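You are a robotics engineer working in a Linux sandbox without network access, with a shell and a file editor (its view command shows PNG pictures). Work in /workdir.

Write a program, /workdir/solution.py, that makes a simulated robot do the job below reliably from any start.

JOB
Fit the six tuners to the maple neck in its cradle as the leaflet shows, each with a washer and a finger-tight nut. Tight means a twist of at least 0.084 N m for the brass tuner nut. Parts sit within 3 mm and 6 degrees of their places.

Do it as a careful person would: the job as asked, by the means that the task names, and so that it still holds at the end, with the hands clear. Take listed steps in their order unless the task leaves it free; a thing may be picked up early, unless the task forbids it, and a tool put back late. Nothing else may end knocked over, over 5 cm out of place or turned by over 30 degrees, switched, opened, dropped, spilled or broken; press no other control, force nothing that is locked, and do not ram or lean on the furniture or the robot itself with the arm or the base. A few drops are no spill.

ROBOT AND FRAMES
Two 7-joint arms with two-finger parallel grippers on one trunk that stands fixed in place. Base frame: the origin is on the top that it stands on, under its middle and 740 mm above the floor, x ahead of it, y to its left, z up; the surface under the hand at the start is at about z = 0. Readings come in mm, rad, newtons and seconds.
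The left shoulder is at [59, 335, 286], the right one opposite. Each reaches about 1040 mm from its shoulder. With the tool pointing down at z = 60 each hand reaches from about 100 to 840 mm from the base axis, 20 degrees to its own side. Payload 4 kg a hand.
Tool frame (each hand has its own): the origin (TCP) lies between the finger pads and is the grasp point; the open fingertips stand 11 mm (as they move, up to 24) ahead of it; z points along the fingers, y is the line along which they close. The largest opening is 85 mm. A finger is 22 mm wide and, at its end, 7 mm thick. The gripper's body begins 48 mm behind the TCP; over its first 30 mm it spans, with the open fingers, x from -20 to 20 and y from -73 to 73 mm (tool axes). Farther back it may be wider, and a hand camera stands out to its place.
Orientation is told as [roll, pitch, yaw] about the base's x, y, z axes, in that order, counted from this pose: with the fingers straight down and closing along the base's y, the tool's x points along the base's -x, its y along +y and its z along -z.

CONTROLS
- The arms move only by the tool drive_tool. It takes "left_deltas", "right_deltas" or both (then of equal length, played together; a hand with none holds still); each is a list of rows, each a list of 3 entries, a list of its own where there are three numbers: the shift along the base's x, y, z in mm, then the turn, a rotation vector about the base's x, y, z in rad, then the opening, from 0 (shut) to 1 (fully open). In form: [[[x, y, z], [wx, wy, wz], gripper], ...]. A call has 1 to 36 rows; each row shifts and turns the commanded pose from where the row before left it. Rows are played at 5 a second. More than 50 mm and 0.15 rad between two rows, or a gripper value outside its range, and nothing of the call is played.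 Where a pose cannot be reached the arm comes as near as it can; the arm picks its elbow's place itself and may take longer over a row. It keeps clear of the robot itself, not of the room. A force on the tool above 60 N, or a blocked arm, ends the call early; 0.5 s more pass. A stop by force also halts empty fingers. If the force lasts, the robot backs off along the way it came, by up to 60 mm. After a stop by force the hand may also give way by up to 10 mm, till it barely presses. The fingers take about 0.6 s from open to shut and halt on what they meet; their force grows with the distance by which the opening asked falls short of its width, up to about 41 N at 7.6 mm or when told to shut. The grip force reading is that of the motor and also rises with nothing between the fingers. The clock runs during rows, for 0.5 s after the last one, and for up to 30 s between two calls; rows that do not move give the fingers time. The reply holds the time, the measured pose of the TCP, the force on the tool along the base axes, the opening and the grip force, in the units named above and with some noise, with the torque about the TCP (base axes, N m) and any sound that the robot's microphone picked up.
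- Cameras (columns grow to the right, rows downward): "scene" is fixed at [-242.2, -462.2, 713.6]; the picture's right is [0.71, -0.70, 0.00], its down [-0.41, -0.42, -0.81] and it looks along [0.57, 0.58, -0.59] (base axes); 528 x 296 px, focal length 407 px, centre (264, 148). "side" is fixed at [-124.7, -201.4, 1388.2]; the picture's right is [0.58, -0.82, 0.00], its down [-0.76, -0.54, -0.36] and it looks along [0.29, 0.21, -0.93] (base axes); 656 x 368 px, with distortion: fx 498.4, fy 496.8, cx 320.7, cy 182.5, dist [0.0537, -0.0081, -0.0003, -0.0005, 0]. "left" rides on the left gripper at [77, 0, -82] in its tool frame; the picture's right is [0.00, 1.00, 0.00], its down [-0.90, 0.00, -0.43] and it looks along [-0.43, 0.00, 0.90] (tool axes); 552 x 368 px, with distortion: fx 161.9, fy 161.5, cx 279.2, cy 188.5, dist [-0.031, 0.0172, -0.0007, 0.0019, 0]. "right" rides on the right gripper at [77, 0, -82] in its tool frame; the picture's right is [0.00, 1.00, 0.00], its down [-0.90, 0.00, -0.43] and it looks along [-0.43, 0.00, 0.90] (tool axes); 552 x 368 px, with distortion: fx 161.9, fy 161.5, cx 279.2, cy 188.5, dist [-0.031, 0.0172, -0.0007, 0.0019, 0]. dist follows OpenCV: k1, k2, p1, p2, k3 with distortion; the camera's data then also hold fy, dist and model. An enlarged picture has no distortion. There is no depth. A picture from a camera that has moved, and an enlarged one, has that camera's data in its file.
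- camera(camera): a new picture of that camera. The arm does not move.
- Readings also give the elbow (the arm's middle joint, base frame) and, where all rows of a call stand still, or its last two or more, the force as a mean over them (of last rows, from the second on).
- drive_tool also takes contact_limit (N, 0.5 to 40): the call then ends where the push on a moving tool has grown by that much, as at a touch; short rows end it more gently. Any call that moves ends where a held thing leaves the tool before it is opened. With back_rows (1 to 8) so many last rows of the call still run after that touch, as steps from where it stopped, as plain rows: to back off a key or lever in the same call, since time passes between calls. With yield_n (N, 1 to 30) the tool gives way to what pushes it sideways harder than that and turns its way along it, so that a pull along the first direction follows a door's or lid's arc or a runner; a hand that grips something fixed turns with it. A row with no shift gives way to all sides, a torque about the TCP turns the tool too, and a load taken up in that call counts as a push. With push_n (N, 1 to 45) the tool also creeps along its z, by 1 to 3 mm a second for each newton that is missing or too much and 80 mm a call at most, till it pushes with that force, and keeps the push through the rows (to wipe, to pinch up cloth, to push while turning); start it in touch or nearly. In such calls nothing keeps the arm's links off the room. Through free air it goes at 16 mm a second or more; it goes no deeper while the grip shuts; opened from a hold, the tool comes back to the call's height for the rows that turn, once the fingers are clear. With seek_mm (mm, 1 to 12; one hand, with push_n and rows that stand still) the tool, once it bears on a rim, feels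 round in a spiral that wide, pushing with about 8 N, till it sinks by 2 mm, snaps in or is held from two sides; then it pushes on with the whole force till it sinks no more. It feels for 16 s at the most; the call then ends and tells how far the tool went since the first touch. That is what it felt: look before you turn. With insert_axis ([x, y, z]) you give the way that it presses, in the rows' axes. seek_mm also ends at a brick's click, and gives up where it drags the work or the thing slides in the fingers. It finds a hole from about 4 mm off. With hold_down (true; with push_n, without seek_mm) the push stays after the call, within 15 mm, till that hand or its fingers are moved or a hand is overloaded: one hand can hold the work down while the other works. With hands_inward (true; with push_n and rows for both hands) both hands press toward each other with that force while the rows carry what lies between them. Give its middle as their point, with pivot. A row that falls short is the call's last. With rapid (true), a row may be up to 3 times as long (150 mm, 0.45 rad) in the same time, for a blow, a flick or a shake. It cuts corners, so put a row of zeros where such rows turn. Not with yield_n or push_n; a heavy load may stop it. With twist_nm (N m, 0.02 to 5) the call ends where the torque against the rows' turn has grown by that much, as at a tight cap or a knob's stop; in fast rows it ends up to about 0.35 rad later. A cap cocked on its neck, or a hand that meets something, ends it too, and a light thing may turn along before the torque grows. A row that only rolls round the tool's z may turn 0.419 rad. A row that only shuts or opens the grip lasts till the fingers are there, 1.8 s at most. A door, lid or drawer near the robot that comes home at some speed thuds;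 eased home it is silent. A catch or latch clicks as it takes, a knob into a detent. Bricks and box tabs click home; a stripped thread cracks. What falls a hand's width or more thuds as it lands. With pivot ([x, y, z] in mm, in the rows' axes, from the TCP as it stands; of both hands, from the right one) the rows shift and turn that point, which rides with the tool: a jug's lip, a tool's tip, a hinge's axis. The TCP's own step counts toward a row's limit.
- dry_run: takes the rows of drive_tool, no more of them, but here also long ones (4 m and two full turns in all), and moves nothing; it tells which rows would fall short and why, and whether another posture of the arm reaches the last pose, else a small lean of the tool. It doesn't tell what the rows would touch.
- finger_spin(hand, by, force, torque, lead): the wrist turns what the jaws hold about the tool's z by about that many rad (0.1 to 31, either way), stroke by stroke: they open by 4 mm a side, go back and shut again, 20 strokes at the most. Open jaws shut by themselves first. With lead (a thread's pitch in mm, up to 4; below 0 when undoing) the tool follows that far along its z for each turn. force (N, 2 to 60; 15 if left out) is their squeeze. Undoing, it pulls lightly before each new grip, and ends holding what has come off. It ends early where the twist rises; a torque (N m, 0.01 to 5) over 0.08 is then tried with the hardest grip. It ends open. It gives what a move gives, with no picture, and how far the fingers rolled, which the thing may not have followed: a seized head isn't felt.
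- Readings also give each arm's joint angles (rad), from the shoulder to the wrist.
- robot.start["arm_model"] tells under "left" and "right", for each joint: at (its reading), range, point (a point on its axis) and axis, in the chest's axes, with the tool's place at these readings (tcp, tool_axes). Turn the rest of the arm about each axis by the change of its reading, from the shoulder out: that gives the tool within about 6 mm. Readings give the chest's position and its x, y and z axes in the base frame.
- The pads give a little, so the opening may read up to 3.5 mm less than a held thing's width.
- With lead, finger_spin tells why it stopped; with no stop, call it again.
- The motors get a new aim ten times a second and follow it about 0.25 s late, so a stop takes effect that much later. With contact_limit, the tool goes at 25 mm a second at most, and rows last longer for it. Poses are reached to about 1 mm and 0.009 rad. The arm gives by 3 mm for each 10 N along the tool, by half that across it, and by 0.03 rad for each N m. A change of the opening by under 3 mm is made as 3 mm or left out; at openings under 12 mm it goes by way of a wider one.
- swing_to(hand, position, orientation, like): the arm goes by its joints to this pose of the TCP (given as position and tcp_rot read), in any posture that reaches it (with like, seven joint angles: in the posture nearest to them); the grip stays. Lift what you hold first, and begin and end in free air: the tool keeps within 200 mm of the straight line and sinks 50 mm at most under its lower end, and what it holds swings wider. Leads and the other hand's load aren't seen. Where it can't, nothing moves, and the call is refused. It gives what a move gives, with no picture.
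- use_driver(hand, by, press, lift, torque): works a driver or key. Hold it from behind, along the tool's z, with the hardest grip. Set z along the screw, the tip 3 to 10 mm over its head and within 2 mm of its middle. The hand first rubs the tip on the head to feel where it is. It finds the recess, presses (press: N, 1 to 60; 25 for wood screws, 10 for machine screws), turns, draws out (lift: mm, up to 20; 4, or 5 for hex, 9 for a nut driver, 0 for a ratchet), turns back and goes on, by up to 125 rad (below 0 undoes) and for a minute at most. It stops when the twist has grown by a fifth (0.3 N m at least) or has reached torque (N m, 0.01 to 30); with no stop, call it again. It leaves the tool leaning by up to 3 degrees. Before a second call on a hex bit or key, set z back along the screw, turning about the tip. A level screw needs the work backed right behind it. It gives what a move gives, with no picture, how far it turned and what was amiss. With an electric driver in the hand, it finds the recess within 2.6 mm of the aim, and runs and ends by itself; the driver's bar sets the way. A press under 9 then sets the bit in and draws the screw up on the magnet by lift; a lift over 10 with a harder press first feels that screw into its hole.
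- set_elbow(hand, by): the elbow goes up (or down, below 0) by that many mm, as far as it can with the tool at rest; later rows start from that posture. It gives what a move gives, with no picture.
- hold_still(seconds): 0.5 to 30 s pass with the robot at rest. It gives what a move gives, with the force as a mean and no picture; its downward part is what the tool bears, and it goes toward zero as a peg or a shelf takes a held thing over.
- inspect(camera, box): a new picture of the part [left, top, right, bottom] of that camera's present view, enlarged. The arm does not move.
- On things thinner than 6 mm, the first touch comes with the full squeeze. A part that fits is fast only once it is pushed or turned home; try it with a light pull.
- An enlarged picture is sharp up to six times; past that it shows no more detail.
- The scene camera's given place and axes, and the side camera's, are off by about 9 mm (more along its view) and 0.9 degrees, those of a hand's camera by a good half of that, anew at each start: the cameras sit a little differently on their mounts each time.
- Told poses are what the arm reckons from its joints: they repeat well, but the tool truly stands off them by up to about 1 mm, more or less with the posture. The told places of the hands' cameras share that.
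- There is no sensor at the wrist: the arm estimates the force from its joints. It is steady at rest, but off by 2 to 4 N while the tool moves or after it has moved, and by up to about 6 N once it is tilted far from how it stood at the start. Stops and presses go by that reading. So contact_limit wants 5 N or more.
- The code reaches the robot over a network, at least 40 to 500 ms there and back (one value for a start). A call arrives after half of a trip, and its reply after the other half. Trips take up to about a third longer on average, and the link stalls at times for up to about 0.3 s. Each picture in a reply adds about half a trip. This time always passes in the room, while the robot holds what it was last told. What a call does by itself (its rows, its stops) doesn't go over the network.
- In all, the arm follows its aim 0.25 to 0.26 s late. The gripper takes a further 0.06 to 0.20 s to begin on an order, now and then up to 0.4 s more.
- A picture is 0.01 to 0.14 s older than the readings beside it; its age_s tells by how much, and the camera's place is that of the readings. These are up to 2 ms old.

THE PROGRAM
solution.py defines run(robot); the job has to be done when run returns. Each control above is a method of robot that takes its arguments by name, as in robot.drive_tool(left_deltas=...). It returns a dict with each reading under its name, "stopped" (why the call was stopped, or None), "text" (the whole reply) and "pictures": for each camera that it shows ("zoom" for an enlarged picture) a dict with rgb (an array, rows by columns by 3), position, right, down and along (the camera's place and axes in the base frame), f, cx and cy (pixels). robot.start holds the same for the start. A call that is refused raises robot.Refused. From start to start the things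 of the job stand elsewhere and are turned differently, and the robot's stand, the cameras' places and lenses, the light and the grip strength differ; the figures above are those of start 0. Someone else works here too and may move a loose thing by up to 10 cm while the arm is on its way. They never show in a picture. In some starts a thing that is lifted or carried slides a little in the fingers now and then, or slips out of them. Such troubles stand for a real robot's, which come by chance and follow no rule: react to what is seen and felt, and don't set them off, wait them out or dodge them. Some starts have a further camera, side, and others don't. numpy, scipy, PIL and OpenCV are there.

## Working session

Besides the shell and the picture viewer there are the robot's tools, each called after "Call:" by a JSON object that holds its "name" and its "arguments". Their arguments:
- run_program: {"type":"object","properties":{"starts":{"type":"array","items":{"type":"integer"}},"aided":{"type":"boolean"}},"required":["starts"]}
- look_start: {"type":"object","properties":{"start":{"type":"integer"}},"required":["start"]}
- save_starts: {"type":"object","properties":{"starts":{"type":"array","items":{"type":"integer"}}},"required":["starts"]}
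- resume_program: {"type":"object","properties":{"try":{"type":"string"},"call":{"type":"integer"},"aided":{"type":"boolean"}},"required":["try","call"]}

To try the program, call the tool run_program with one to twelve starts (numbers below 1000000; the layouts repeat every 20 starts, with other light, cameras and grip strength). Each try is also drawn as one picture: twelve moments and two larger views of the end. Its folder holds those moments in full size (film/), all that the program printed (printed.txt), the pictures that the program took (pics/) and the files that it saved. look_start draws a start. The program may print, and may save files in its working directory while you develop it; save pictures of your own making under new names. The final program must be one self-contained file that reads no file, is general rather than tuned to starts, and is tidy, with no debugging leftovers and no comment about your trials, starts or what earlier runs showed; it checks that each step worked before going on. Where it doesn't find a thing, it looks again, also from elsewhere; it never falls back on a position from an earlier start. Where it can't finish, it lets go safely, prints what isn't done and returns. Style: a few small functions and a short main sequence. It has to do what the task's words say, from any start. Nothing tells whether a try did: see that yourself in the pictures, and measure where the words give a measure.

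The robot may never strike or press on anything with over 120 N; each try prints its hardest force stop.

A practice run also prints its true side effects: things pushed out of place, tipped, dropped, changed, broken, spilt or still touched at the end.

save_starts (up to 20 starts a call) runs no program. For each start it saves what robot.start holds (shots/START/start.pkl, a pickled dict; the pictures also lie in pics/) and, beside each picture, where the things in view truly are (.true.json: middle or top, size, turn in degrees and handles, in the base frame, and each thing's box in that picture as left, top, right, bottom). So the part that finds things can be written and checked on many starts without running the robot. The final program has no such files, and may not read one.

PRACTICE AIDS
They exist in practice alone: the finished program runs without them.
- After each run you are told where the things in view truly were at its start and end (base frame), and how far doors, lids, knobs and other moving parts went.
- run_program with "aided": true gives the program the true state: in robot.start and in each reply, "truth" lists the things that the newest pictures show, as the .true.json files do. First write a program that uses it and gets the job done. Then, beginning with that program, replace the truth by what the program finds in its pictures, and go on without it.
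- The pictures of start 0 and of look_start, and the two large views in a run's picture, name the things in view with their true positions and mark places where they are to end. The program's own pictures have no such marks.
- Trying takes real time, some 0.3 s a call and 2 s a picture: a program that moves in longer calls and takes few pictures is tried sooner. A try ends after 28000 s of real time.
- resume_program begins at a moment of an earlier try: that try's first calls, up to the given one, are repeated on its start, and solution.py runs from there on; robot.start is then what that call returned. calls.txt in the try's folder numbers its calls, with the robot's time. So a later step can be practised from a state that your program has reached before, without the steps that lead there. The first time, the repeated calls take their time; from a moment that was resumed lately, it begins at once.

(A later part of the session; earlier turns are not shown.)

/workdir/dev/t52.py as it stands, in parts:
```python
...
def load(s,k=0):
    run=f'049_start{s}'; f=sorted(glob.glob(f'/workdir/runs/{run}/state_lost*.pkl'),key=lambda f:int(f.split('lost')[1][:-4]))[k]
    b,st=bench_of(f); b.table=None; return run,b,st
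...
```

```bash
cd /workdir; cat src/m_main.py src/f_find.py | cut -c1-200
```

```text
# ---------------------------------------------------------------- the job

def get_ready(bench):
    for arm in bench.arms[::-1]:
        for distance in (330, 400, 470):
            arm.park(distance)
            if arm.calibrate():
                break
        else:
            raise Trouble(f'the {arm.side} camera does not show the fingers')
    survey(bench)


def run(robot):
    bench = Bench(robot)
    steps = [('finding the parts', get_ready), ('the tuners', fit_tuners), ('the neck', fit_neck),
             ('the washers', fit_washers), ('the nuts', fit_nuts), ('tightening the nuts', tighten_nuts)]
    while steps and succeeds(steps[0][1], bench):
        save(bench, steps[0][1].__name__)  #D
        steps.pop(0)
    for arm in bench.arms:
        with suppress(Trouble):
            arm.park()
    print('Not done: ' + ', '.join(name for name, _ in steps) if steps else 'All six tuners are fitted.')

# ---------------------------------------------------------------- finding things

ON_MAT = np.array([3, 3, 0, .1, 0, 0])  # how far a fit may go from its start
NEARLY = np.array([2, 2, 1, .005, 0, 0])
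UPRIGHT = np.array([2, 2, .2, .1, .003, .003])
FREELY = np.array([3, 3, 3, .1, .1, .1])
LOOSELY = np.array([3, 3, 3, .15, .15, .15])
BODIES = {tuner_body(side): side for side in (TREBLE, BASS)}
TUNERS = {side: tuner_shape(side) for side in (TREBLE, BASS)}
FALLEN = {side: fallen_shape(side) for side in (TREBLE, BASS)}
SIDES = {shape: side for shapes in (TUNERS, FALLEN) for side, shape in shapes.items()}
CELLS = [np.array([x, y, 7.]) for x in range(-20, 600, 130) for y in range(-130, 1000, 130)]
CORNERS = list(itertools.product((-70, 70), (-70, 70), [0]))  # of a cell
LOOKS = None, 2., 4.  # the headings from which to look: the handiest, then others


def turned(frame, degrees):
    """The frame, turned about the vertical by each of these angles."""
    return [pose(*frame[:3, 3], angle * DEG) @ moved(frame, -frame[:3, 3]) for angle in degrees]


def find(view, shape, guesses, reach=9., spread=NEARLY, others=()):
    """The best match for a shape within reach of the guessed poses; other pictures may help to refine it."""
    level = pose(*place(guesses[0], shape(view.eye(guesses[0]))[:, 0]).mean(0))
    found = search(view, [(shape, guess) for guess in guesses], level, reach)
    return fit([view, *others], shape, found[0].pose, spread) if found else Sighting(0, guesses[0], shape)


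def find_tuners(view, point, reach, count=1):
    """Upright tuners within reach of point."""
    level = pose(*point[:2], 7)
    guesses = [(body, guess @ pose(-18, 0, -7)) for body in BODIES for guess in turned(level, range(0, 360, 6))]
    found = [fit([view], TUNERS[BODIES[match.shape]], match.pose, ON_MAT)
             for match in search(view, guesses, level, reach, count) if match.score > .33]
    return sorted(found, key=score_of, reverse=True)


def sweep(arm, start, heading):
    """Looks the mat over, outward from start; yields each cell with a picture of it."""
    cells = [cell for cell in CELLS if 70 < norm((cell - arm.shoulder)[:2]) < 720]
    while cells:
        first = min(cells, key=lambda cell: norm(cell[:2] - start[:2]))
        near = [cell for cell in cells if norm(cell - first) < 200]
        shown = [first]
        with suppress(Trouble):
            view = look(arm, (first + 2 * np.mean(near, 0)) / 3, 275, 400, heading)
            shown += [cell for cell in cells if cell is not first and view.shows(view.pixels(pose(*cell), CORNERS)).all()]
            yield from ((cell, view) for cell in shown)
        cells = [cell for cell in cells if not any(cell is other for other in shown)]


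def better(old, new, least):
    return new if new.score > (old.score if old else least) else old


def survey(bench):
    """Finds the nest, the neck, the rack and the tuners."""
    nest = neck = rack = None
    for heading in LOOKS:
        for cell, view in sweep(bench.left, np.array([250., 0.]), heading):
            nest = better(nest, find(view, nest_shape, turned(pose(*cell[:2], 20), range(-12, 13, 3)), 95, ON_MAT), .6)
            neck = better(neck, find(view, head_shape, turned(pose(*cell[:2], 14.5), range(-30, 31, 3)), 95, ON_MAT), .6)
            rack = better(rack, find(view, rack_shape, turned(pose(*cell[:2], 21.6), range(-14, 15)), 95, ON_MAT), .6)
            note_tuners(bench, find_tuners(view, cell, 95, 3))
        if nest and neck and rack and len(bench.loose) >= 6:
            bench.nest, bench.neck, bench.rack = nest.pose, neck.pose, rack.pose
            bench.leaflet = neck.pose[0, 3] + 58, nest.pose[1, 3] + 70
            return
    raise Trouble('the cradle, the neck, the rack or a tuner is not to be seen')


def find_again(bench, name, shape, frames, size):
    """Finds a large thing afresh near one of the frames, from high up and then from right over it."""
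    bench.left.opening = FULL
    for heading in LOOKS:
        with suppress(Trouble):
            view = look(bench.left, frames[0][:3, 3], 275, 480, heading)
            rough = max((find(view, shape, turned(frame, np.arange(-42, 43, 1.5)), 125, ON_MAT) for frame in frames),
                        key=score_of)
            view = look(bench.left, rough.pose[:3, 3], 220, size, heading)
            spread = ON_MAT if np.allclose(rough.pose[2], frames[0][2]) else 2 * FREELY
            seen = find(view, shape, turned(rough.pose, (-1, 0, 1)), 50, spread)
            print('   again %.2f %.2f' % (rough.score, seen.score), six(seen.pose))  #D
            if seen.score > .6:
                return seen.pose
    raise Trouble(f'the {name} is not to be seen')


def look_round(arm, point, size):
    """Close pictures of point, from over it and from two sides, so that heights can be told."""
    views = [look(arm, point, 110, size)]
    sides = [moved(arm.aim, arm.aim[:3, :2] @ by * [1, 1, 0]) for by in ((70, 0), (20, 65), (20, -65), (-50, 0))]
    for side in itertools.islice(filter(arm.may_reach, sides), 2):
        arm.travel(side)
        views.append(arm.view(point, size))
    return views


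def hunt(bench, near, spot, size):
    """Looks for a lost part, outward from near. spot gives the matches within some reach of a point in pictures."""
    arm = bench.left
    arm.opening = FULL
    cells = [np.array([x, y, 0]) + (*near[:2], 10) for x in range(-780, 781, 130) for y in range(-780, 781, 130)]
    cells = [cell for cell in cells if -240 < cell[0] < bench.leaflet[0] + 110 and cell[1] < bench.nest[1, 3] + 490
             and norm((cell - arm.shoulder)[:2]) < 780]
    while bench.looks:
        for cell in sorted(cells, key=lambda cell: norm(cell[:2] - near[:2])):
            with suppress(Trouble):
                for rough in spot([look(arm, cell, 200, 240, bench.looks[0])], cell, 95):
                    point = middle_of(rough)
                    close = spot(look_round(arm, point, size), point, 20)
                    print('   hunt %.2f' % rough.score, six(rough.pose), *['%.2f %s' % (c.score, six(c.pose)) for c in close[:1]])  #D
                    if close:
                        return close[0]
        bench.looks.pop(0)
    raise Trouble('a part is lost')


def middle_of(sighting):
    return place(sighting.pose, sighting.shape(np.array([50., 60., 200.]))[:, 0].mean(0))


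def distinct(sightings, least, distance=25.):
    """The good sightings, best first, and of those in one place only the best."""
    best = []
    for seen in sorted(sightings, key=score_of, reverse=True):
        if seen.score > least and all(norm(middle_of(seen) - middle_of(other)) > distance for other in best):
            best.append(seen)
    return best


def note_tuners(bench, sightings):
    for new in sightings:
        twins = [old for old in bench.loose if apart(old.pose @ pose(18), new.pose @ pose(18)) < 22]
        if new.score > max([.54] + [old.score for old in twins]):
            bench.loose = [old for old in bench.loose if not any(old is twin for twin in twins)] + [new]
```

```bash
cd /workdir/dev; cat off.py calls.py hooks.py | cut -c1-200; python3 calls.py 052_start48 right 116-126 | cut -c1-220
```

```text
from core import *
import re
class R: start=pickle.load(open('/workdir/shots/0/start.pkl','rb')); Refused=Exception
Arm.rehearse=lambda self,ways: True
Bench.use=lambda self,arm: arm
def bench_of(f):
    st=pickle.load(open(f,'rb')); b=Bench(R); b.nest,b.neck,b.rack,b.leaflet,b.seated=st['nest'],st['neck'],st['rack'],st['leaflet'],st['seated']
    for a in b.arms: a.aim=a.unpolar(330,a.outward*65*DEG,230)
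    return b,st
def truths(run,kind):
    return [(np.array(eval(re.search(r'\[.*?\]',l).group())),int(l.split(']')[1].split()[0])) for l in open(f'/workdir/runs/{run}/log.txt') if l.startswith('TRUTH '+kind)]
RUNS=[f.split('/')[3] for f in sorted(glob.glob('/workdir/runs/034_start*/state_dropped.pkl'))]
import pickle,sys,numpy as np
np.set_printoptions(precision=2,suppress=True,linewidth=200)
C=pickle.load(open(f'/workdir/runs/{sys.argv[1]}/calls.pkl','rb')); h=sys.argv[2]
a,b=map(int,sys.argv[3].split('-'))
for i,(n,k,r) in enumerate(C,1):
    if a<=i<=b and n not in('inspect','dry_run'):
        d=k.get(h+'_deltas')
        s=(len(d),np.sum([x[0] for x in d],0),np.sum([x[1] for x in d],0),round(d[-1][2]*85,1)) if d else ()
        print(i,n[:5],*s,*[f'{a}={b}' for a,b in k.items() if 'deltas' not in a],'|t',r['t'],*r[h+'_position'],'yaw',r[h+'_tcp_rot'][2],'F',*r[h+'_force'],'Tz',r[h+'_torque'][2],'w',r[h+'_gripper_widt
# ---- dev hooks
import pickle, time, sys
import warnings; warnings.simplefilter('ignore')
np.set_printoptions(precision=2,suppress=True,linewidth=170)
LOG=[]; T0=time.time()
def six(T):
    r,p,y=Rotation.from_matrix(T[:3,:3]).as_euler('xyz')/DEG
    return np.r_[T[:3,3],y,p,r]
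def tsix(T): return six(T@FLIP)
class Spy:
    def __init__(s,robot): s.r=robot; s.start=robot.start; s.Refused=robot.Refused; s.n=0; s.calls=[]
    def __getattr__(s,name):
        def call(**kw):
            s.n+=1
            try: r=getattr(s.r,name)(**kw)
            except s.Refused as e: print(f'#{s.n} {name} REFUSED',e); raise
            s.calls.append((name,kw,{a:b for a,b in r.items() if a!='pictures'}))
            extra=[l for l in r['text'].split('\n') if not l.startswith(('left_','right_','chest','t:','left joints','right joints'))]
            if name=='dry_run':
                if 'every row' not in r['text']: print(f'#{s.n} dry',r['text'].split('(row')[-1][:60])
            elif name!='inspect' and (VERBOSE or any('changed by as much' not in e for e in extra)):
                hs=[h for h in('left','right') if h+'_deltas' in kw or kw.get('hand')==h] or ['left','right']
                print(f'#{s.n} {name}',{k:(len(v) if 'deltas' in k else v) for k,v in kw.items()},'t',r.get('t'),*[(h[0],r[h+'_position'],r[h+'_tcp_rot'],'F',r[h+'_force'],'T',r[h+'_torque'],'w',r[h+'
            return r
        return call
VERBOSE=False
_view=Arm.view
def _v(self,point,size):
    v=_view(self,point,size); v.n=self.bench.robot.n; v.tool=self.pose; v.width=self.width; v.fits=[]
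    LOG.append(dict(n=v.n,jpg=cv2.imencode('.png',np.round(v.image-20).astype('u1'))[1],camera=v.camera,f=v.focal,cx=v.centre[0]+.5,cy=v.centre[1]+.5,free=np.packbits(v.free,1),tool=v.tool,width=v.wid
Arm.view=_v
_fit=fit
def fit(views,shape,start,spread,*a,**k):
    s=_fit(views,shape,start,spread,*a,**k)
    for view in views:
      if hasattr(view,'fits') and s.score>.2*(len(view.fits)>3): view.fits.append((s.score,s.pose,shape(view.eye(s.pose)).astype('f4'),shape.__qualname__.split('.')[0],start))
    return s
def dump(spy):
    out=LOG
    pickle.dump(out,open('views.pkl','wb'))
    pickle.dump([(n,k,{a:b for a,b in r.items() if a!='pictures'}) for n,k,r in spy.calls],open('calls.pkl','wb'))
main=run
def run(robot):
    import sys,io
    spy=Spy(robot); t=time.time(); OUT=sys.stdout; sys.stdout=BUF=io.StringIO()
    try: main(spy)
    except Exception:
        import traceback; print(' | '.join(l.strip().split(', in ')[-1] for l in traceback.format_exc().split('\n') if l.startswith('  File') or l[:1].strip()))
    dump(spy); sys.stdout=OUT; txt=BUF.getvalue(); open('log.txt','w').write(txt); print(*[l[:110] for l in txt.split("\n") if l[:2] in("Se","No","Al","Tr") and "purpose" not in l][-3:],sep='\n'); imp
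import base64
def save(b,name):
    b.robot.hold_still(seconds=.5)
    st=dict(call=b.robot.n+BASE,nest=b.nest,neck=b.neck,rack=b.rack,seated=b.seated,leaflet=b.leaflet,extra=getattr(b,'extra',None),
        loose=[(t.score,t.pose,SIDES[t.shape]) for t in b.loose],
        arms=[dict(side=a.side,model=a.model,joints=a.joints,home=a.home,shoulder=a.shoulder,mount=a.mount,aim=a.aim,opening=a.opening,outward=a.outward,lens={k:(v.shape if k=='rgb' else v) for k,v in
    pickle.dump(st,open(f'state_{name}.pkl','wb')); print('saved',name,'call',st['call']); open('log.txt','w').write(sys.stdout.getvalue())
BASE=0
def restore(robot):
    global BASE
    st=pickle.loads(base64.b64decode(STATE)); BASE=st['call']
    b=Bench.__new__(Bench); b.robot=robot; b.readings=robot.start
    for k in('nest','neck','rack','seated','leaflet','extra'): setattr(b,k,st[k])
    b.loose=[Sighting(s,p,TUNERS[d]) for s,p,d in st['loose']]
    arms=[]
    for d in st['arms']:
        a=Arm.__new__(Arm); a.__dict__.update(OLD[d['side']]); a.__dict__.update(d); a.bench=b; a.lens['rgb']=np.zeros(a.lens['rgb'],'u1'); arms.append(a)
    b.left,b.right=b.arms=tuple(arms); b.latest=b.left; b.tried=[]; b.table=None; b.looks=list(LOOKS)
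    return b
OLD={'left': {'model': {'at': [-0.23213, 0.25918, -0.73286, 1.68704, 0.18099, 1.26519, 2.60298], 'range': [[-3.05433, 3.05433], [-2.19911, 2.19911], [-3.05433, 3.05433], [0.03491, 2.53073], [-3.05433,
for _d in OLD.values(): _d['joints']=np.array(_d['joints']); _d['home']=np.array(_d['home'])
116 drive 2 [  0.    0.  -48.4] [0. 0. 0.] 0.0 |t 284.0 188.5 336.6 63.0 yaw -0.789 F -0.9 2.4 -1.6 Tz -0.03 w 8.9 38.2 
118 drive 1 [-0.83  0.54 -2.77] [-0.   -0.    0.01] 0.0 |t 285.3 187.5 336.8 60.5 yaw -0.78 F -2.2 -1.0 -2.5 Tz -0.02 w 8.9 37.4 
119 drive 8 [  0.   0. -11.] [0. 0. 0.] 0.0 contact_limit=7 |t 287.5 187.8 336.5 51.7 yaw -0.78 F -2.2 -1.2 2.9 Tz 0.03 w 8.9 37.8 
120 drive 1 [0. 0. 0.] [0. 0. 0.] 26.0 |t 288.9 187.8 336.4 51.6 yaw -0.78 F -1.9 1.1 -1.6 Tz 0.03 w 25.5 0.0 
121 drive 2 [ 0.  0. 45.] [0. 0. 0.] 26.0 |t 289.9 187.8 336.5 93.8 yaw -0.78 F -2.0 1.0 -0.5 Tz 0.04 w 25.5 0.0 
123 drive 36 [  89.66 -524.57   86.3 ] [-0.11 -0.11 -1.05] 26.0 |t 292.4 188.2 336.7 129.6 yaw -0.78 F -1.6 1.3 -1.3 Tz 0.1 w 25.5 0.0 
124 drive 36 [  92.67 -529.68   52.19] [-0.12 -0.11 -1.09] 26.0 |t 294.4 188.1 336.7 129.5 yaw -0.78 F -1.5 1.0 -1.0 Tz 0.1 w 25.5 0.0 
125 drive 36 [  77.38 -507.53   59.62] [-0.12 -0.11 -0.91] 26.0 |t 297.0 188.1 336.7 129.5 yaw -0.78 F -1.6 1.1 -1.0 Tz 0.08 w 25.5 0.1 
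126 swing hand=right position=[np.float64(448.698510407704), np.float64(189.3835963765698), np.float64(159.57220611254218)] like=[np.float64(0.7149999999999999), np.float64(0.9291666666666666), np.float64(-0.435), np.flo
```

```bash
cd /workdir; cat src/g_tuners.py | cut -c1-200; grep -l "other arm" runs/*/log.txt | cut -c1-100; grep -h -o "the arm would meet[^;]*" runs/0[345]*/log.txt | sort | uniq -c
```

```text
# ---------------------------------------------------------------- tuners

POST_OPENING = 26.
POST_GRIPS = [tool((0, 0, 13 + 11 * abs(np.sin(tilt * DEG))), heading, tilt * DEG)
              for heading in HEADINGS for tilt in (0, 9, -9, 15, -15, 21, -21, 27, -27, 33, -33)]
SEATING_GRIPS = [grip for grip in POST_GRIPS if np.cos(yaw_of(grip)) < .3]  # the camera sees the key
ATTITUDES = [pose(pitch=np.arccos(1 - (k + .5) / 110)) @ pose(yaw=2.4 * k) @ inv(pose(*MIDDLE))
             for k in range(200)]  # evenly spread, all but upside down
JIGGLES = [pose(*MIDDLE, *turn) @ inv(pose(*MIDDLE)) for turn in .17 * np.r_[np.eye(3), -np.eye(3)]]
HOLDS = [  # post, key and housing: a point on each, the axes along which the jaws may close on it, their opening
    ((0, 0, 28), (1, 1, 0), 20), ((35, 6, 5.5), (0, 0, 1), 18), ((2, 1.5, 5.5), (0, 1, 0), 32),
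    ((35, 6, 5.5), (0, 1, 0), 32), ((0, 0, 42), (1, 1, 0), 18)]
NUDGES = [(0, 0), (.6, 0), (0, .7), (0, -.7), (-.7, 0), (.8, .8), (.8, -.8), (-.8, .8), (-.8, -.8), (1.4, 0)]


def stands_at(tuner, goal):
    """Whether a sighting shows the tuner upright at goal."""
    ends = [(0, 0, 0), (0, 0, 45), (35, 0, 0)]
    return tuner.score > .5 and norm(place(tuner.pose, ends) - place(goal, ends), axis=1).max() < 3.3


def sight_tuner(view, shape, guess, others=()):
    """A closer look at a tuner that may lean."""
    leans = [(0, 0), (.25, 0), (-.25, 0), (0, .25), (0, -.25)]
    found = [find(view, shape, [guess @ pose(0, 0, 12, 0, *by) @ pose(z=-12)], 9, FREELY, others) for by in leans]
    return max(found, key=lambda seen: seen.score - .15 * lean(inv(guess) @ seen.pose))


def sight_held(view, shape, guess):
    """A look at a tuner in the fingers or in a pocket, which may have slid."""
    kept, slid = find(view, shape, [guess], 9, UPRIGHT), sight_tuner(view, shape, guess)
    return slid if slid.score > kept.score + .06 else kept


def parts_of(tuner):
    return [(tuner.pose @ np.diag([1, SIDES[tuner.shape], 1, 1]), *part) for part in PARTS]


def underside(tuner):
    """The point right under a tuner's middle, as low as its lowest part."""
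    lowest = place(parts_of(tuner)[0][0], np.concatenate([KEY, HOUSING, KNOB]))[:, 2].min()
    return np.r_[place(tuner.pose, MIDDLE)[:2], lowest]


def match_tuners(view, point, reach, attitudes):
    """Yields rough matches for a tuner near point, however it lies, in groups by place and the best first."""
    x, y, z = view.eye(pose(*point[:2], 20))
    facing = pose(*point[:2], 20, np.arctan2(y, x), np.arctan2(np.hypot(x, y), z))
    frames, matches = [facing @ pose(yaw=angle * DEG) for angle in range(0, 360, 10)], []
    for shape, attitude in itertools.product(FALLEN.values(), attitudes):
        edges = shape(view.eye(facing @ attitude))
        found = search(view, [(lambda eye: edges, frame @ attitude) for frame in frames], facing, reach, 3)
        matches += [match._replace(shape=shape) for match in found if match.score > .25]
    matches.sort(key=score_of, reverse=True)
    while matches:
        here = [norm((match.pose - matches[0].pose) @ (*MIDDLE, 1)) < 30 for match in matches]
        yield list(itertools.compress(matches, here))
        matches = list(itertools.compress(matches, np.logical_not(here)))


def refine_tuner(views, match):
    """Fits a match in the first picture, and takes its height from the others."""
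    seen = fit(views[:1], match.shape, match.pose, LOOSELY, 2)
    if len(views) == 1:
        return seen
    middle = place(seen.pose, MIDDLE)
    ray = views[0].camera[:3, 3] - middle
    starts = [moved(seen.pose, ray * (z - middle[2]) / ray[2]) for z in range(4, 56, 3)]
    start = max(starts, key=lambda start: sum(clarity(view, seen.shape, start) for view in views[1:]))
    seen = fit(views, seen.shape, start, LOOSELY, 2)
    return seen._replace(score=seen.score * (underside(seen)[2] > -4 and lean(seen.pose) < 150 * DEG))


def if_standing(views, tuner):
    """Fits a tuner anew if it stands, or nearly so."""
    shape, (x, y, z) = TUNERS[SIDES[tuner.shape]], tuner.pose[:3, 3]
    if lean(tuner.pose) < 7 * DEG and z < 2.5:
        return fit(views, shape, pose(x, y, 0, yaw_of(tuner.pose)), ON_MAT)
    return fit(views, shape, tuner.pose, FREELY) if lean(tuner.pose) < 25 * DEG else tuner


def spot_tuners(bench, views, point, reach):
    """Tuners near point that are not yet known."""
    known = bench.loose + [Sighting(1, pocket, TUNERS[key[0]]) for key, pocket in bench.seated.items()]
    for view, tuner in itertools.product(views, known):
        for frame, low, high in parts_of(tuner):
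            view.hide(frame, *zip(low - 1.5, high + 1.5))
    if len(views) == 1:
        groups = itertools.islice(match_tuners(views[0], point, reach, ATTITUDES[::2]), 3)
        return distinct([refine_tuner(views, match) for group in groups for match in group[:8]], .48)
    found = [refine_tuner(views, match) for match in next(match_tuners(views[0], point, reach, ATTITUDES), [])[:40]]
    for _ in range(2):
        for seen in distinct(found, .4, 0)[:3]:
            found += [refine_tuner(views, seen._replace(pose=seen.pose @ jiggle)) for jiggle in JIGGLES]
    return [if_standing(views, tuner) for tuner in distinct(found, .46)]


def count_tuners(bench, near):
    """Checks which pockets are filled, and looks for the tuners that are missing."""
    bench.left.opening = FULL
    view = look(bench.left, bench.nest[:3, 3], 130, 170)
    nest = find(view, nest_shape, [bench.nest], 9, ON_MAT)
    if nest.score > .4:
        bench.nest = nest.pose
    bench.seated = {key: pocket for key, pocket in pockets(bench).items()
                    if stands_at(sight_held(view, TUNERS[key[0]], pocket), pocket)}
    print('count: nest %.2f' % nest.score, list(bench.seated), len(bench.loose))  #D
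    while len(bench.seated) + len(bench.loose) < 6:
        tuner = hunt(bench, near, partial(spot_tuners, bench), 180)
        filled = {key: pocket for key, pocket in pockets(bench).items()
                  if tuner.shape is TUNERS[key[0]] and stands_at(tuner, pocket)}
        bench.seated.update(filled)
        bench.loose += [] if filled else [tuner]


def pockets(bench):
    return {key: bench.nest @ seat for key, seat in SEATS.items()}


def clear_grips(bench, tuner, grips, opening):
    return [grip for grip in grips if is_clear(bench, tuner.pose @ grip, opening, parts_of(tuner))]


def take_tuner(arm, tuner, grip, opening):
    """Picks a tuner up; gives its pose in the hand."""
    arm.bench.tried.append(tuner.pose @ grip)
    arm.opening = opening
    arm.bench.use(arm).travel(moved(tuner.pose @ grip, UP * 45))
    on_mat = abs(tuner.pose[2, 3]) + lean(tuner.pose) < .01
    seen = find(arm.view(place(tuner.pose, MIDDLE), 90 if on_mat else 150), tuner.shape, [tuner.pose], 12, ON_MAT if on_mat else NEARLY)
    print('   pick %.2f' % seen.score, six(inv(tuner.pose) @ seen.pose))  #D
    if seen.score < .3:
        raise Trouble('a tuner is not where it was')
    goal = seen.pose @ grip
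    arm.move(moved(goal, UP * 36))
    if arm.drive(straight(arm.aim, goal, 4 if on_mat else 1.4), contact_limit=10) and arm.pose[2, 3] > goal[2, 3] + 4:
        raise Trouble('the fingers met something beside a tuner')
    held = inv(arm.pose) @ seen.pose
    arm.grip(0)
    print('   width', arm.width)  #D
    if not 2 < arm.width < opening - 5:
        raise Trouble('the fingers missed a tuner')
    return held


def seat_tuner(arm, shape, held, pocket):
    """Carries the tuner to its pocket and lowers it in."""
    bench, aim = arm.bench, pocket
    arm.travel(moved(pocket @ inv(held), UP * 12))
    for nudge in NUDGES:
        view = arm.view(pocket[:3, 3], 130)
        seen = sight_held(view, shape, arm.pose @ held)
        nest = find(view, nest_shape, [bench.nest])
        print('   in hand %.2f' % seen.score, six(inv(arm.pose @ held) @ seen.pose), 'nest %.2f' % nest.score, six(inv(bench.nest) @ nest.pose)[:3])  #D
        if seen.score < .28:
            raise Trouble('a tuner has slid in the fingers')
        held = inv(arm.pose) @ seen.pose
        if nest.score > .4:
            aim = nest.pose @ inv(bench.nest) @ pocket
        arm.move(aim @ pose(*nudge, 9) @ inv(held))
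        short = arm.feel(aim @ pose(*nudge, -2) @ inv(held))
        print('   short %.1f' % short)  #D
        if short < 4.8:
            break
        arm.rise(6)
    else:
        raise Trouble('a tuner does not go into its pocket')
    arm.grip(POST_OPENING)
    arm.rise(45)
    seen = sight_tuner(arm.view(place(pocket, MIDDLE), 90), shape, aim)
    print('   set %.2f' % seen.score, six(inv(aim) @ seen.pose))  #D
    if not stands_at(seen, aim):
        raise Trouble('a tuner does not stand in its pocket')


def relocate(bench, tuner, grips, goals, opening=POST_OPENING):
    """Sets a tuner down at one of the goals on the mat; tells whether there is a way to do that."""
    chosen = plan(bench, tuner.pose, clear_grips(bench, tuner, grips, opening), goals)
    if not chosen:
        return False
    arm, grip, goal = chosen
    print('relocate', opening, six(tuner.pose), arm.side, tsix(tuner.pose @ grip), '->', tsix(goal @ grip))  #D
    aim = goal @ inv(take_tuner(arm, tuner, grip, opening))
    arm.travel(moved(aim, UP * 14))
    arm.feel(moved(aim, UP * -8))
    arm.grip(opening + 8)
    arm.rise(45)
    return True


def fetch(bench, tuner):
    """Grips a tuner wherever the fingers find room, and leaves it where the hand can move more freely."""
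    spots = sorted(bench.bare_spots(tuner.pose[:3, 3]), key=lambda spot: abs(norm(spot - bench.left.shoulder) - 500) // 70)
    goals = [pose(*spot, yaw) @ moved(tuner.pose, -underside(tuner)) for spot in spots[:40] for yaw in HEADINGS[3::3]]
    frame = parts_of(tuner)[0][0]
    for depth, square, (point, across, opening) in itertools.product((7, 3), (.96, .8), HOLDS):
        hands = [tool(place(frame, point) + UP * (11 * abs(np.sin(tilt)) - depth), heading, tilt)
                 for heading in HEADINGS for tilt in np.arange(-36, 37, 12) * DEG]
        grips = [inv(tuner.pose) @ hand for hand in hands if norm(hand[:3, 1] @ frame[:3, :3] * across) > square]
        if relocate(bench, tuner, grips, goals, opening):
            return
    bench.tried.clear()
    raise Trouble('a tuner is out of reach')


def set_upright(bench, tuner):
    """Takes a fallen tuner across its post, and tips it up till it drops onto its base."""
    post = tuner.pose[:3, 2]
    bearing = np.arctan2(post[1], post[0])
    grips = [inv(tuner.pose) @ tool(place(tuner.pose, (0, 0, 16 + 11 * np.cos(tilt))) + UP * (11 * np.sin(tilt) - depth),
                                    bearing + np.pi * (way < 0), way * tilt)
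             for depth in (8, 5) for tilt in np.arange(0, 61, 10) * DEG for way in (1, -1)]
    tipped = pose(pitch=15 * DEG - lean(tuner.pose)) @ pose(yaw=-bearing) @ tuner.pose
    tipped[:3, 3] = UP * 3
    spots = bench.bare_spots(tuner.pose[:3, 3])
    return relocate(bench, tuner, grips, [pose(*spot, bearing + yaw) @ tipped for spot in spots[::2] for yaw in HEADINGS[::2]])


def stopovers(bench, goals):
    """Places on the mat from which a tuner can be taken to one of the goals."""
    seatings = [(arm, grip) for grip in sorted(SEATING_GRIPS, key=lambda grip: abs(tilt_of(grip)))
                for arm in bench.arms if any(arm.may_reach(goal @ grip) for goal in goals)][:8]
    stops = [pose(*spot, yaw) for spot in bench.bare_spots(bench.nest[:3, 3])[:60] for yaw in HEADINGS[::4]]
    return [stop for stop in stops if sum(arm.may_reach(stop @ grip) for arm, grip in seatings) > len(seatings) / 2]


def fit_tuner(bench, tuner):
    """Takes the tuner to a pocket, or else to where it can be gripped better."""
    if tuner.shape in FALLEN.values():
        return set_upright(bench, tuner) or fetch(bench, tuner)
    free = {key: pocket for key, pocket in pockets(bench).items()
            if tuner.shape is TUNERS[key[0]] and key not in bench.seated}
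    chosen = plan(bench, tuner.pose, clear_grips(bench, tuner, SEATING_GRIPS, POST_OPENING), free.values())
    if not chosen:
        return relocate(bench, tuner, POST_GRIPS, stopovers(bench, free.values())) or fetch(bench, tuner)
    arm, grip, pocket = chosen
    print('tuner', six(tuner.pose)[:4], arm.side, tsix(grip)[3:5], six(pocket)[:4])  #D
    seat_tuner(arm, tuner.shape, take_tuner(arm, tuner, grip, POST_OPENING), pocket)
    bench.seated.update({key: pocket for key in free if free[key] is pocket})


def fit_tuners(bench):
    count_tuners(bench, bench.nest[:3, 3])
    for _ in range(30):
        if len(bench.seated) == 6:
            return
        bench.loose.sort(key=lambda tuner: (tuner.shape in TUNERS.values(), apart(tuner.pose, bench.nest)))
        succeeds(fit_tuner, bench, bench.loose.pop(0))
        if len(bench.seated) + len(bench.loose) < 6 or not bench.loose:
            count_tuners(bench, bench.latest.aim[:3, 3])
    raise Trouble('a tuner cannot be brought into its pocket')
runs/028_start9/log.txt
runs/029_start6/log.txt
runs/030_start6/log.txt
runs/034_start0/log.txt
runs/034_start12/log.txt
runs/034_start8/log.txt
runs/034_start9/log.txt
runs/039_start12/log.txt
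runs/039_start3/log.txt
runs/039_start8/log.txt
runs/043_start0/log.txt
runs/043_start12/log.txt
runs/043_start16/log.txt
runs/043_start6/log.txt
runs/043_start9/log.txt
runs/044_start0/log.txt
runs/044_start17/log.txt
runs/044_start8/log.txt
runs/045_start0/log.txt
runs/045_start5/log.txt
runs/045_start8/log.txt
runs/045_start9/log.txt
runs/047_start10/log.txt
runs/047_start16/log.txt
runs/047_start4/log.txt
runs/047_start6/log.txt
runs/047_start8/log.txt
runs/048_start4/log.txt
runs/048_start8/log.txt
runs/049_start10/log.txt
runs/049_start13/log.txt
runs/049_start6/log.txt
runs/049_start8/log.txt
runs/050_start20/log.txt
runs/050_start29/log.txt
runs/050_start32/log.txt
runs/052_start40/log.txt
runs/052_start48/log.txt
runs/052_start49/log.txt
    369 the arm would meet the other arm
    516 the arm would meet the robot's body
```

```bash
cd /workdir; grep -E "drive_tool.*(other arm|robot's body)" runs/0[345]*/log.txt | sed -E "s/runs\///; s/\/log.txt//; s/'F'.*'w'//; s/hand out of reach, approached as far as the arm can//" | cut -c1-220 | head -50
```

```text
030_start6:#33 drive_tool {'right_deltas': 15} t 602.3 ('r', [185.2, 247.6, 215.8], [-0.005, -0.005, -1.009], , 39.9, 0.0) ['right : row 7 (row 7: the arm would meet the other arm; short by 13.0 mm and 0.07 rad)']
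034_start8:#213 drive_tool {'left_deltas': 14} t 494.7 ('l', [162.9, 358.0, 200.8], [-0.007, -0.459, 2.421], , 85.2, 0.1) ["left : row 12 (row 12: the arm would meet the robot's body; short by 15.0 mm and 0.07 rad)"]
034_start8:#217 drive_tool {'left_deltas': 36} t 515.4 ('l', [135.3, 331.6, 206.0], [-0.002, -0.482, 2.78], , 85.2, 0.2) ["left : row 34 (row 34: the arm would meet the robot's body; short by 4.0 mm and 0.052 rad)"]
037_start8:#113 drive_tool {'left_deltas': 26} t 870.2 ('l', [75.3, 435.4, 200.0], [-0.002, -0.466, -2.707], , 85.2, 0.1) ["left : row 23 (row 23: the arm would meet the robot's body; short by 12.0 mm and 0.017 rad)"]
037_start8:#118 drive_tool {'left_deltas': 16} t 883.5 ('l', [104.8, 396.8, 204.5], [0.0, -0.499, -2.587], , 85.2, 0.1) ["left : row 15 (row 15: the arm would meet the robot's body; short by 13.0 mm and 0.035 rad)"]
037_start8:#144 drive_tool {'left_deltas': 10} t 962.1 ('l', [-10.3, 79.0, 200.4], [0.005, 0.002, 0.089], , 85.2, 0.0) ["left : row 4 (row 4: the arm would meet the robot's body; short by 7.0 mm and 0.017 rad)"]
037_start8:#152 drive_tool {'left_deltas': 30} t 1016.1 ('l', [-19.8, 82.8, 211.0], [0.007, 0.0, 0.171], , 85.2, 0.0) ["left : row 21 (row 21: the arm would meet the robot's body; short by 7.0 mm and 0.035 rad)"]
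037_start8:#234 drive_tool {'left_deltas': 23} t 1229.6 ('l', [76.6, 410.0, 199.6], [0.005, -0.511, -1.241], , 85.2, 0.1) ["left : row 22 (row 22: the arm would meet the robot's body; short by 13.0 mm and 0.07 rad)"]
037_start8:#237 drive_tool {'left_deltas': 13} t 1237.4 ('l', [71.4, 403.6, 201.2], [-0.005, -0.518, -1.313], , 85.2, 0.1) ["left : row 12 (row 12: the arm would meet the robot's body; short by 4.0 mm and 0.0 rad)"]
037_start8:#239 drive_tool {'left_deltas': 1} t 1239.6 ('l', [71.4, 403.6, 201.2], [-0.005, -0.52, -1.312], , 85.2, 0.0) ["left : row 1 (row 1: the arm would meet the robot's body; short by 5.0 mm and 0.017 rad)"]
037_start8:#336 drive_tool {'left_deltas': 29} t 1511.1 ('l', [87.2, 425.1, 199.4], [-0.002, -0.485, -1.009], , 84.8, 0.0) ["left : row 27 (row 27: the arm would meet the robot's body; short by 14.0 mm and 0.14 rad)"]
037_start8:#339 drive_tool {'left_deltas': 13} t 1519.4 ('l', [70.2, 403.1, 201.0], [0.003, -0.517, -1.314], , 84.8, 0.1) ["left : row 12 (row 12: the arm would meet the robot's body; short by 4.0 mm and 0.0 rad)"]
037_start8:#341 drive_tool {'left_deltas': 1} t 1521.5 ('l', [70.6, 403.0, 201.0], [0.004, -0.517, -1.316], , 84.8, 0.0) ["left : row 1 (row 1: the arm would meet the robot's body; short by 3.0 mm and 0.0 rad)"]
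038_start8:#165 drive_tool {'left_deltas': 36} t 1104.2 ('l', [24.9, 73.7, 200.4], [0.007, 0.0, -0.843], , 85.2, 0.0) ["left : row 32 (row 32: the arm would meet the robot's body; short by 10.0 mm and 0.035 rad)"]
038_start8:#173 drive_tool {'left_deltas': 30} t 1154.9 ('l', [19.8, 73.5, 218.6], [0.001, -0.01, -0.461], , 85.2, 0.1) ["left : row 12 (row 12: the arm would meet the robot's body; short by 10.0 mm and 0.052 rad)"]
038_start8:#495 drive_tool {'left_deltas': 20} t 1786.0 ('l', [-16.2, 391.4, 199.6], [0.005, -0.48, -1.505], , 84.8, 0.0) ["left : row 18 (row 18: the arm would meet the robot's body; short by 10.0 mm and 0.07 rad)"]
038_start8:#500 drive_tool {'left_deltas': 15} t 1799.5 ('l', [6.4, 390.2, 203.8], [0.0, -0.504, -1.323], , 84.8, 0.0) ["left : row 14 (row 14: the arm would meet the robot's body; short by 16.0 mm and 0.035 rad)"]
038_start8:#618 drive_tool {'left_deltas': 36} t 2185.7 ('l', [-9.0, 318.1, 200.8], [0.002, -0.505, 0.326], , 84.8, 0.2) ["left : row 35 (row 35: the arm would meet the robot's body; short by 9.0 mm and 0.017 rad)"]
038_start8:#630 drive_tool {'left_deltas': 36} t 2252.3 ('l', [-12.6, 336.6, 207.6], [0.002, -0.508, 0.378], , 84.8, 0.1) ["left : row 36 (row 36: the arm would meet the robot's body; short by 4.0 mm and 0.035 rad)"]
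038_start8:#657 drive_tool {'left_deltas': 36} t 2356.6 ('l', [-64.1, 101.6, 200.3], [0.0, -0.002, 2.105], , 84.8, 0.0) ["left : row 13 (row 13: the arm would meet the robot's body; short by 3.0 mm and 0.0 rad)"]
038_start8:#658 drive_tool {'left_deltas': 36} t 2361.0 ('l', [-64.3, 101.7, 200.2], [0.0, -0.002, 2.105], , 84.8, 0.0) ["left : row 2 (row 2: the arm would meet the robot's body; short by 9.0 mm and 0.017 rad)"]
038_start8:#682 drive_tool {'left_deltas': 34} t 2451.7 ('l', [-37.3, 88.7, 201.1], [0.002, -0.004, 2.098], , 84.8, 0.1) ["left : row 18 (row 18: the arm would meet the robot's body; short by 9.0 mm and 0.0 rad)"]
038_start8:#683 drive_tool {'left_deltas': 36} t 2457.2 ('l', [12.3, 75.4, 205.5], [0.0, -0.002, 2.238], , 84.8, 0.0) ["left : row 8 (row 8: the arm would meet the robot's body; short by 9.0 mm and 0.017 rad)"]
038_start8:#691 drive_tool {'left_deltas': 33} t 2490.8 ('l', [19.7, 73.4, 221.4], [-0.002, -0.005, 2.607], , 84.8, 0.0) ["left : row 10 (row 10: the arm would meet the robot's body; short by 10.0 mm and 0.017 rad)"]
038_start8:#723 drive_tool {'left_deltas': 32} t 2567.9 ('l', [11.7, -47.5, 199.8], [-0.003, 0.0, 2.095], , 84.8, 0.0) ["left : row 26 (row 26: the arm would meet the robot's body; short by 4.0 mm and 0.0 rad)"]
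038_start8:#730 drive_tool {'left_deltas': 28} t 2615.8 ('l', [24.8, 70.7, 213.2], [-0.003, -0.009, 2.327], , 84.8, 0.0) ["left : row 18 (row 18: the arm would meet the robot's body; short by 4.0 mm and 0.017 rad)"]
038_start8:#731 drive_tool {'left_deltas': 13} t 2617.1 ('l', [25.0, 70.8, 213.2], [-0.002, -0.009, 2.327], , 84.8, 0.1) ["left : row 2 (row 2: the arm would meet the robot's body; short by 43.0 mm and 0.0 rad)"]
038_start8:#738 drive_tool {'left_deltas': 18} t 2665.6 ('l', [23.3, -18.5, 199.2], [-0.002, -0.009, 2.44], , 84.8, 0.0) ["left : row 14 (row 14: the arm would meet the robot's body; short by 6.0 mm and 0.0 rad)"]
039_start12:#241 drive_tool {'left_deltas': 25} t 537.4 ('l', [91.1, 246.7, 200.3], [0.005, -0.487, 2.585], , 85.2, 0.0) ["left : row 23 (row 23: the arm would meet the robot's body; short by 13.0 mm and 0.087 rad)"]
039_start12:#250 drive_tool {'left_deltas': 24} t 577.2 ('l', [100.4, 278.6, 202.0], [0.005, -0.506, 2.423], , 85.2, 0.0) ["left : row 22 (row 22: the arm would meet the robot's body; short by 4.0 mm and 0.035 rad)"]
039_start12:#251 drive_tool {'left_deltas': 1} t 578.2 ('l', [100.4, 278.6, 202.0], [0.005, -0.506, 2.423], , 85.2, 0.0) ["left : row 1 (row 1: the arm would meet the robot's body; short by 8.0 mm and 0.07 rad)"]
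039_start12:#252 drive_tool {'left_deltas': 1} t 579.2 ('l', [100.4, 278.6, 202.0], [0.005, -0.506, 2.423], , 85.2, 0.2) ["left : row 1 (row 1: the arm would meet the robot's body; short by 8.0 mm and 0.07 rad)"]
039_start12:#326 drive_tool {'left_deltas': 32} t 863.0 ('l', [-42.1, 75.4, 198.8], [0.007, 0.003, -1.281], , 85.2, 0.0) ["left : row 17 (row 17: the arm would meet the robot's body; short by 10.0 mm and 0.035 rad)"]
039_start12:#349 drive_tool {'left_deltas': 23} t 971.1 ('l', [13.7, 74.7, 199.8], [-0.003, 0.002, -0.244], , 85.2, 0.1) ["left : row 8 (row 8: the arm would meet the robot's body; short by 8.0 mm and 0.035 rad)"]
039_start12:#356 drive_tool {'left_deltas': 30} t 1087.6 ('l', [0.2, 77.4, 214.3], [-0.002, -0.012, -0.08], , 85.2, 0.1) ["left : row 17 (row 17: the arm would meet the robot's body; short by 10.0 mm and 0.052 rad)"]
039_start12:#379 drive_tool {'left_deltas': 28} t 1192.6 ('l', [14.0, 73.3, 200.4], [-0.004, 0.002, 1.217], , 85.2, 0.0) ["left : row 12 (row 12: the arm would meet the robot's body; short by 7.0 mm and 0.017 rad)"]
039_start12:#387 drive_tool {'left_deltas': 30} t 1246.0 ('l', [6.8, 77.0, 213.6], [0.0, 0.007, 1.272], , 85.2, 0.0) ["left : row 17 (row 17: the arm would meet the robot's body; short by 8.0 mm and 0.035 rad)"]
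039_start12:#423 drive_tool {'left_deltas': 36} t 1412.3 ('l', [1.1, 77.2, 198.8], [-0.005, -0.001, 1.566], , 85.2, 0.0) ["left : row 34 (row 34: the arm would meet the robot's body; short by 4.0 mm and 0.017 rad)"]
039_start12:#431 drive_tool {'left_deltas': 27} t 1466.0 ('l', [-3.1, 77.8, 204.2], [0.002, 0.003, 1.601], , 85.2, 0.1) ["left : row 18 (row 18: the arm would meet the robot's body; short by 8.0 mm and 0.035 rad)"]
039_start12:#440 drive_tool {'left_deltas': 16} t 1500.7 ('l', [32.6, -228.4, 280.6], [0.003, 0.005, 1.623], , 85.2, 0.1) ['left : row 10 (row 10: the arm would meet the other arm; short by 37.0 mm and 0.052 rad)']
039_start12:#452 drive_tool {'left_deltas': 7} t 1569.5 ('l', [187.0, -281.3, 200.9], [-0.003, -0.009, 1.843], , 85.2, 0.1) ['left : row 2 (row 2: the arm would meet the other arm; short by 32.0 mm and 0.122 rad)']
039_start12:#467 drive_tool {'left_deltas': 16} t 1643.4 ('l', [190.7, -281.9, 279.5], [-0.007, 0.004, 1.747], , 85.2, 0.1) ['left : row 7 (row 7: the arm would meet the other arm; short by 29.0 mm and 0.017 rad)']
039_start12:#476 drive_tool {'left_deltas': 27} t 1713.4 ('l', [-53.2, -279.5, 217.7], [-0.003, -0.01, 1.567], , 85.2, 0.1) ["left : row 27 (row 27: the arm would meet the robot's body; short by 19.0 mm and 0.0 rad)"]
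039_start12:#579 drive_tool {'left_deltas': 34} t 2240.3 ('l', [-35.8, 87.6, 200.9], [-0.004, 0.0, 2.093], , 85.2, 0.1) ["left : row 11 (row 11: the arm would meet the robot's body; short by 10.0 mm and 0.0 rad)"]
039_start12:#586 drive_tool {'left_deltas': 32} t 2289.9 ('l', [16.7, 73.3, 223.4], [-0.002, -0.007, 2.723], , 85.2, 0.1) ["left : row 6 (row 6: the arm would meet the robot's body; short by 11.0 mm and 0.017 rad)"]
039_start12:#618 drive_tool {'left_deltas': 28} t 2419.3 ('l', [27.1, 71.4, 198.8], [-0.002, 0.001, 2.394], , 85.2, 0.1) ["left : row 5 (row 5: the arm would meet the robot's body; short by 9.0 mm and 0.017 rad)"]
039_start12:#625 drive_tool {'left_deltas': 29} t 2469.5 ('l', [20.3, 72.7, 220.2], [-0.004, -0.007, 2.553], , 85.2, 0.1) ["left : row 10 (row 10: the arm would meet the robot's body; short by 9.0 mm and 0.017 rad)"]
039_start12:#634 drive_tool {'left_deltas': 27} t 2520.7 ('l', [26.7, 20.6, 199.5], [0.0, -0.002, -2.546], , 85.2, 0.0) ["left : row 20 (row 20: the arm would meet the robot's body; short by 14.0 mm and 0.035 rad)"]
039_start12:#641 drive_tool {'left_deltas': 28} t 2572.4 ('l', [12.6, 40.8, 210.3], [0.0, -0.012, -2.794], , 85.2, 0.0) ["left : row 21 (row 21: the arm would meet the robot's body; short by 19.0 mm and 0.017 rad)"]
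039_start12:#670 drive_tool {'left_deltas': 36} t 2694.4 ('l', [25.1, 73.2, 200.3], [-0.003, 0.002, 2.33], , 85.2, 0.0) ["left : row 26 (row 26: the arm would meet the robot's body; short by 5.0 mm and 0.017 rad)"]
```

```bash
cd /workdir/dev; cat > t60.py <<'E'
from off import *
C=pickle.load(open('/workdir/runs/052_start48/calls.pkl','rb'))
n,k,r=C[122]
print(n); 
for row in k['right_deltas'][:8]: print(np.round(row[0],1),np.round(row[1],3))
for a in ('left','right'): print(a,r[a+'_position'],r[a+'_elbow'],r[a+'_joint angles'],r[a+'_tcp_rot'])
st=pickle.load(open('/workdir/runs/052_start48/state_get_ready.pkl','rb'))
for a in st['arms']: print(a['shoulder'], a['joints'].round(0))
E
python3 t60.py | cut -c1-200
```

```text
drive_tool
[ 0.   0.  32.6] [-0. -0. -0.]
[ 0.   0.  32.6] [-0. -0. -0.]
[ 16.5 -17.4   0. ] [-0.06 -0.05  0.  ]
[ 16.7 -17.5   0. ] [-0.06 -0.05  0.  ]
[  3.2 -44.8   0.7] [ 0.    0.   -0.03]
[  2.7 -39.6   0.7] [ 0.    0.   -0.03]
[  2.3 -35.4   0.7] [ 0.    0.   -0.03]
[  2.  -31.8   0.7] [-0.    0.   -0.03]
left [199.0, 629.1, 230.5] [-54.0, 488.8, 657.9] [-2.136, 0.499, -1.407, 1.936, 0.536, 1.183, -0.609] [-0.005, -0.007, -2.007]
right [188.2, 336.7, 129.6] [217.0, -5.9, 503.9] [1.138, 1.035, -0.522, 0.855, 0.333, 1.232, 0.862] [0.006, 0.161, -0.78]
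[ 59.9 330.  285.7] [[ 60. 330. 157.]
 [ 58. 335. 286.]
 [147. 370. 474.]
 [234. 393. 663.]
 [403. 287. 601.]
 [490. 236. 568.]
 [489. 236. 400.]]
[  59.9 -330.   285.7] [[  60. -330.  157.]
 [  60. -335.  286.]
 [ 139. -333.  481.]
 [ 212. -320.  678.]
 [ 365. -182.  646.]
 [ 445. -114.  629.]
 [ 445. -114.  462.]]
```

```bash
cd /workdir/dev; cat > t61.py <<'E'
import pickle,glob,numpy as np
np.set_printoptions(precision=0,suppress=True,linewidth=200)
for f in sorted(glob.glob('/workdir/runs/0[45]*/calls.pkl')):
    C=pickle.load(open(f,'rb')); P=[]
    for i,(n,k,r) in enumerate(C+[('x',0,0)]):
        if n=='swing_to': P.append(r[k['hand']+'_position']); h=k['hand']
        elif P:
            P=np.array(P)
            if P[:,0].max()>230 or P[:,2].min()<200 or h=='right': print(f.split('/')[3],i,h,len(P),P.min(0),P.max(0))
            P=[]
E
python3 t61.py | cut -c1-200 | tail -40; grep -c UNWIND ../runs/05[02]*/log.txt | cut -c9-40 | tr '\n' ' '
```

```text
048_start13 261 left 5 [143. 569. 230.] [238. 790. 366.]
048_start13 355 left 4 [143. 608. 292.] [235. 790. 392.]
048_start13 706 left 4 [143. 612. 292.] [253. 790. 390.]
048_start13 752 left 4 [143. 611. 292.] [252. 790. 392.]
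048_start13 800 left 4 [143. 614. 292.] [252. 789. 388.]
048_start13 847 left 4 [143. 618. 292.] [258. 790. 417.]
048_start16 1323 left 4 [143. 624. 292.] [238. 791. 411.]
048_start4 950 left 6 [142. -70. 202.] [489. 790. 292.]
048_start8 89 right 6 [ 140. -712.  284.] [533. 130. 292.]
048_start8 126 right 5 [ 140. -681.  268.] [509. 131. 293.]
048_start8 261 right 3 [ 140. -556.  293.] [398. 130. 506.]
049_start10 533 right 5 [ 139. -682.  263.] [505. 130. 293.]
049_start10 905 left 5 [142.   3. 210.] [478. 790. 292.]
049_start13 488 right 5 [ 140. -682.  263.] [508. 130. 293.]
049_start13 534 right 5 [ 140. -683.  261.] [505. 130. 293.]
049_start4 768 left 5 [142. 572. 242.] [281. 790. 383.]
049_start6 400 left 2 [144. 465. 293.] [420. 790. 348.]
049_start6 476 left 6 [ 142. -173.  207.] [564. 791. 292.]
049_start6 489 left 6 [142. -69. 207.] [487. 790. 292.]
049_start6 535 left 3 [143.  61. 292.] [418. 790. 413.]
049_start6 564 left 6 [ 70. -93. 170.] [463. 791. 292.]
049_start8 90 right 6 [ 139. -713.  285.] [533. 130. 292.]
049_start8 143 right 5 [ 139. -683.  262.] [507. 130. 293.]
049_start8 294 right 3 [ 139. -556.  292.] [398. 131. 508.]
050_start20 239 right 5 [ 140. -684.  277.] [513. 131. 292.]
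050_start20 357 right 5 [ 140. -682.  261.] [506. 130. 292.]
050_start20 487 right 7 [ 140. -730.  282.] [523. 130. 292.]
050_start29 218 right 5 [ 139. -682.  275.] [513. 131. 292.]
050_start29 449 right 5 [ 140. -683.  262.] [505. 129. 293.]
050_start32 453 right 5 [ 141. -684.  266.] [507. 130. 292.]
052_start23 72 right 1 [ 141. -790.  292.] [ 141. -790.  292.]
052_start36 432 left 5 [142. 571. 236.] [252. 790. 375.]
052_start38 402 left 5 [141. 572. 242.] [267. 790. 378.]
052_start40 233 right 2 [ 139. -794.  277.] [ 140. -791.  293.]
052_start40 478 right 1 [ 141. -790.  293.] [ 141. -790.  293.]
052_start40 488 right 1 [ 141. -791.  292.] [ 141. -791.  292.]
052_start44 316 left 5 [141. 571. 240.] [267. 790. 375.]
052_start48 131 right 6 [ 140. -789.  160.] [621. 189. 292.]
052_start49 620 right 3 [ 134. -791.  265.] [ 140. -787.  292.]
052_start54 350 left 5 [141. 568. 235.] [264. 790. 370.]
050_start20/log.txt:4 050_start23/log.txt:1 050_start26/log.txt:1 050_start27/log.txt:0 050_start29/log.txt:3 050_start32/log.txt:2 050_start33/log.txt:1 050_start34/log.txt:1 050_start36/log.txt:1 050_start38/log.txt:1 052_start23/log.txt:3 052_start26/log.txt:0 052_start36/log.txt:2 052_start38/log.txt:2 052_start40/log.txt:4 052_start44/log.txt:1 052_start45/log.txt:0 052_start48/log.txt:3 052_start49/log.txt:4 052_start54/log.txt:2 
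```

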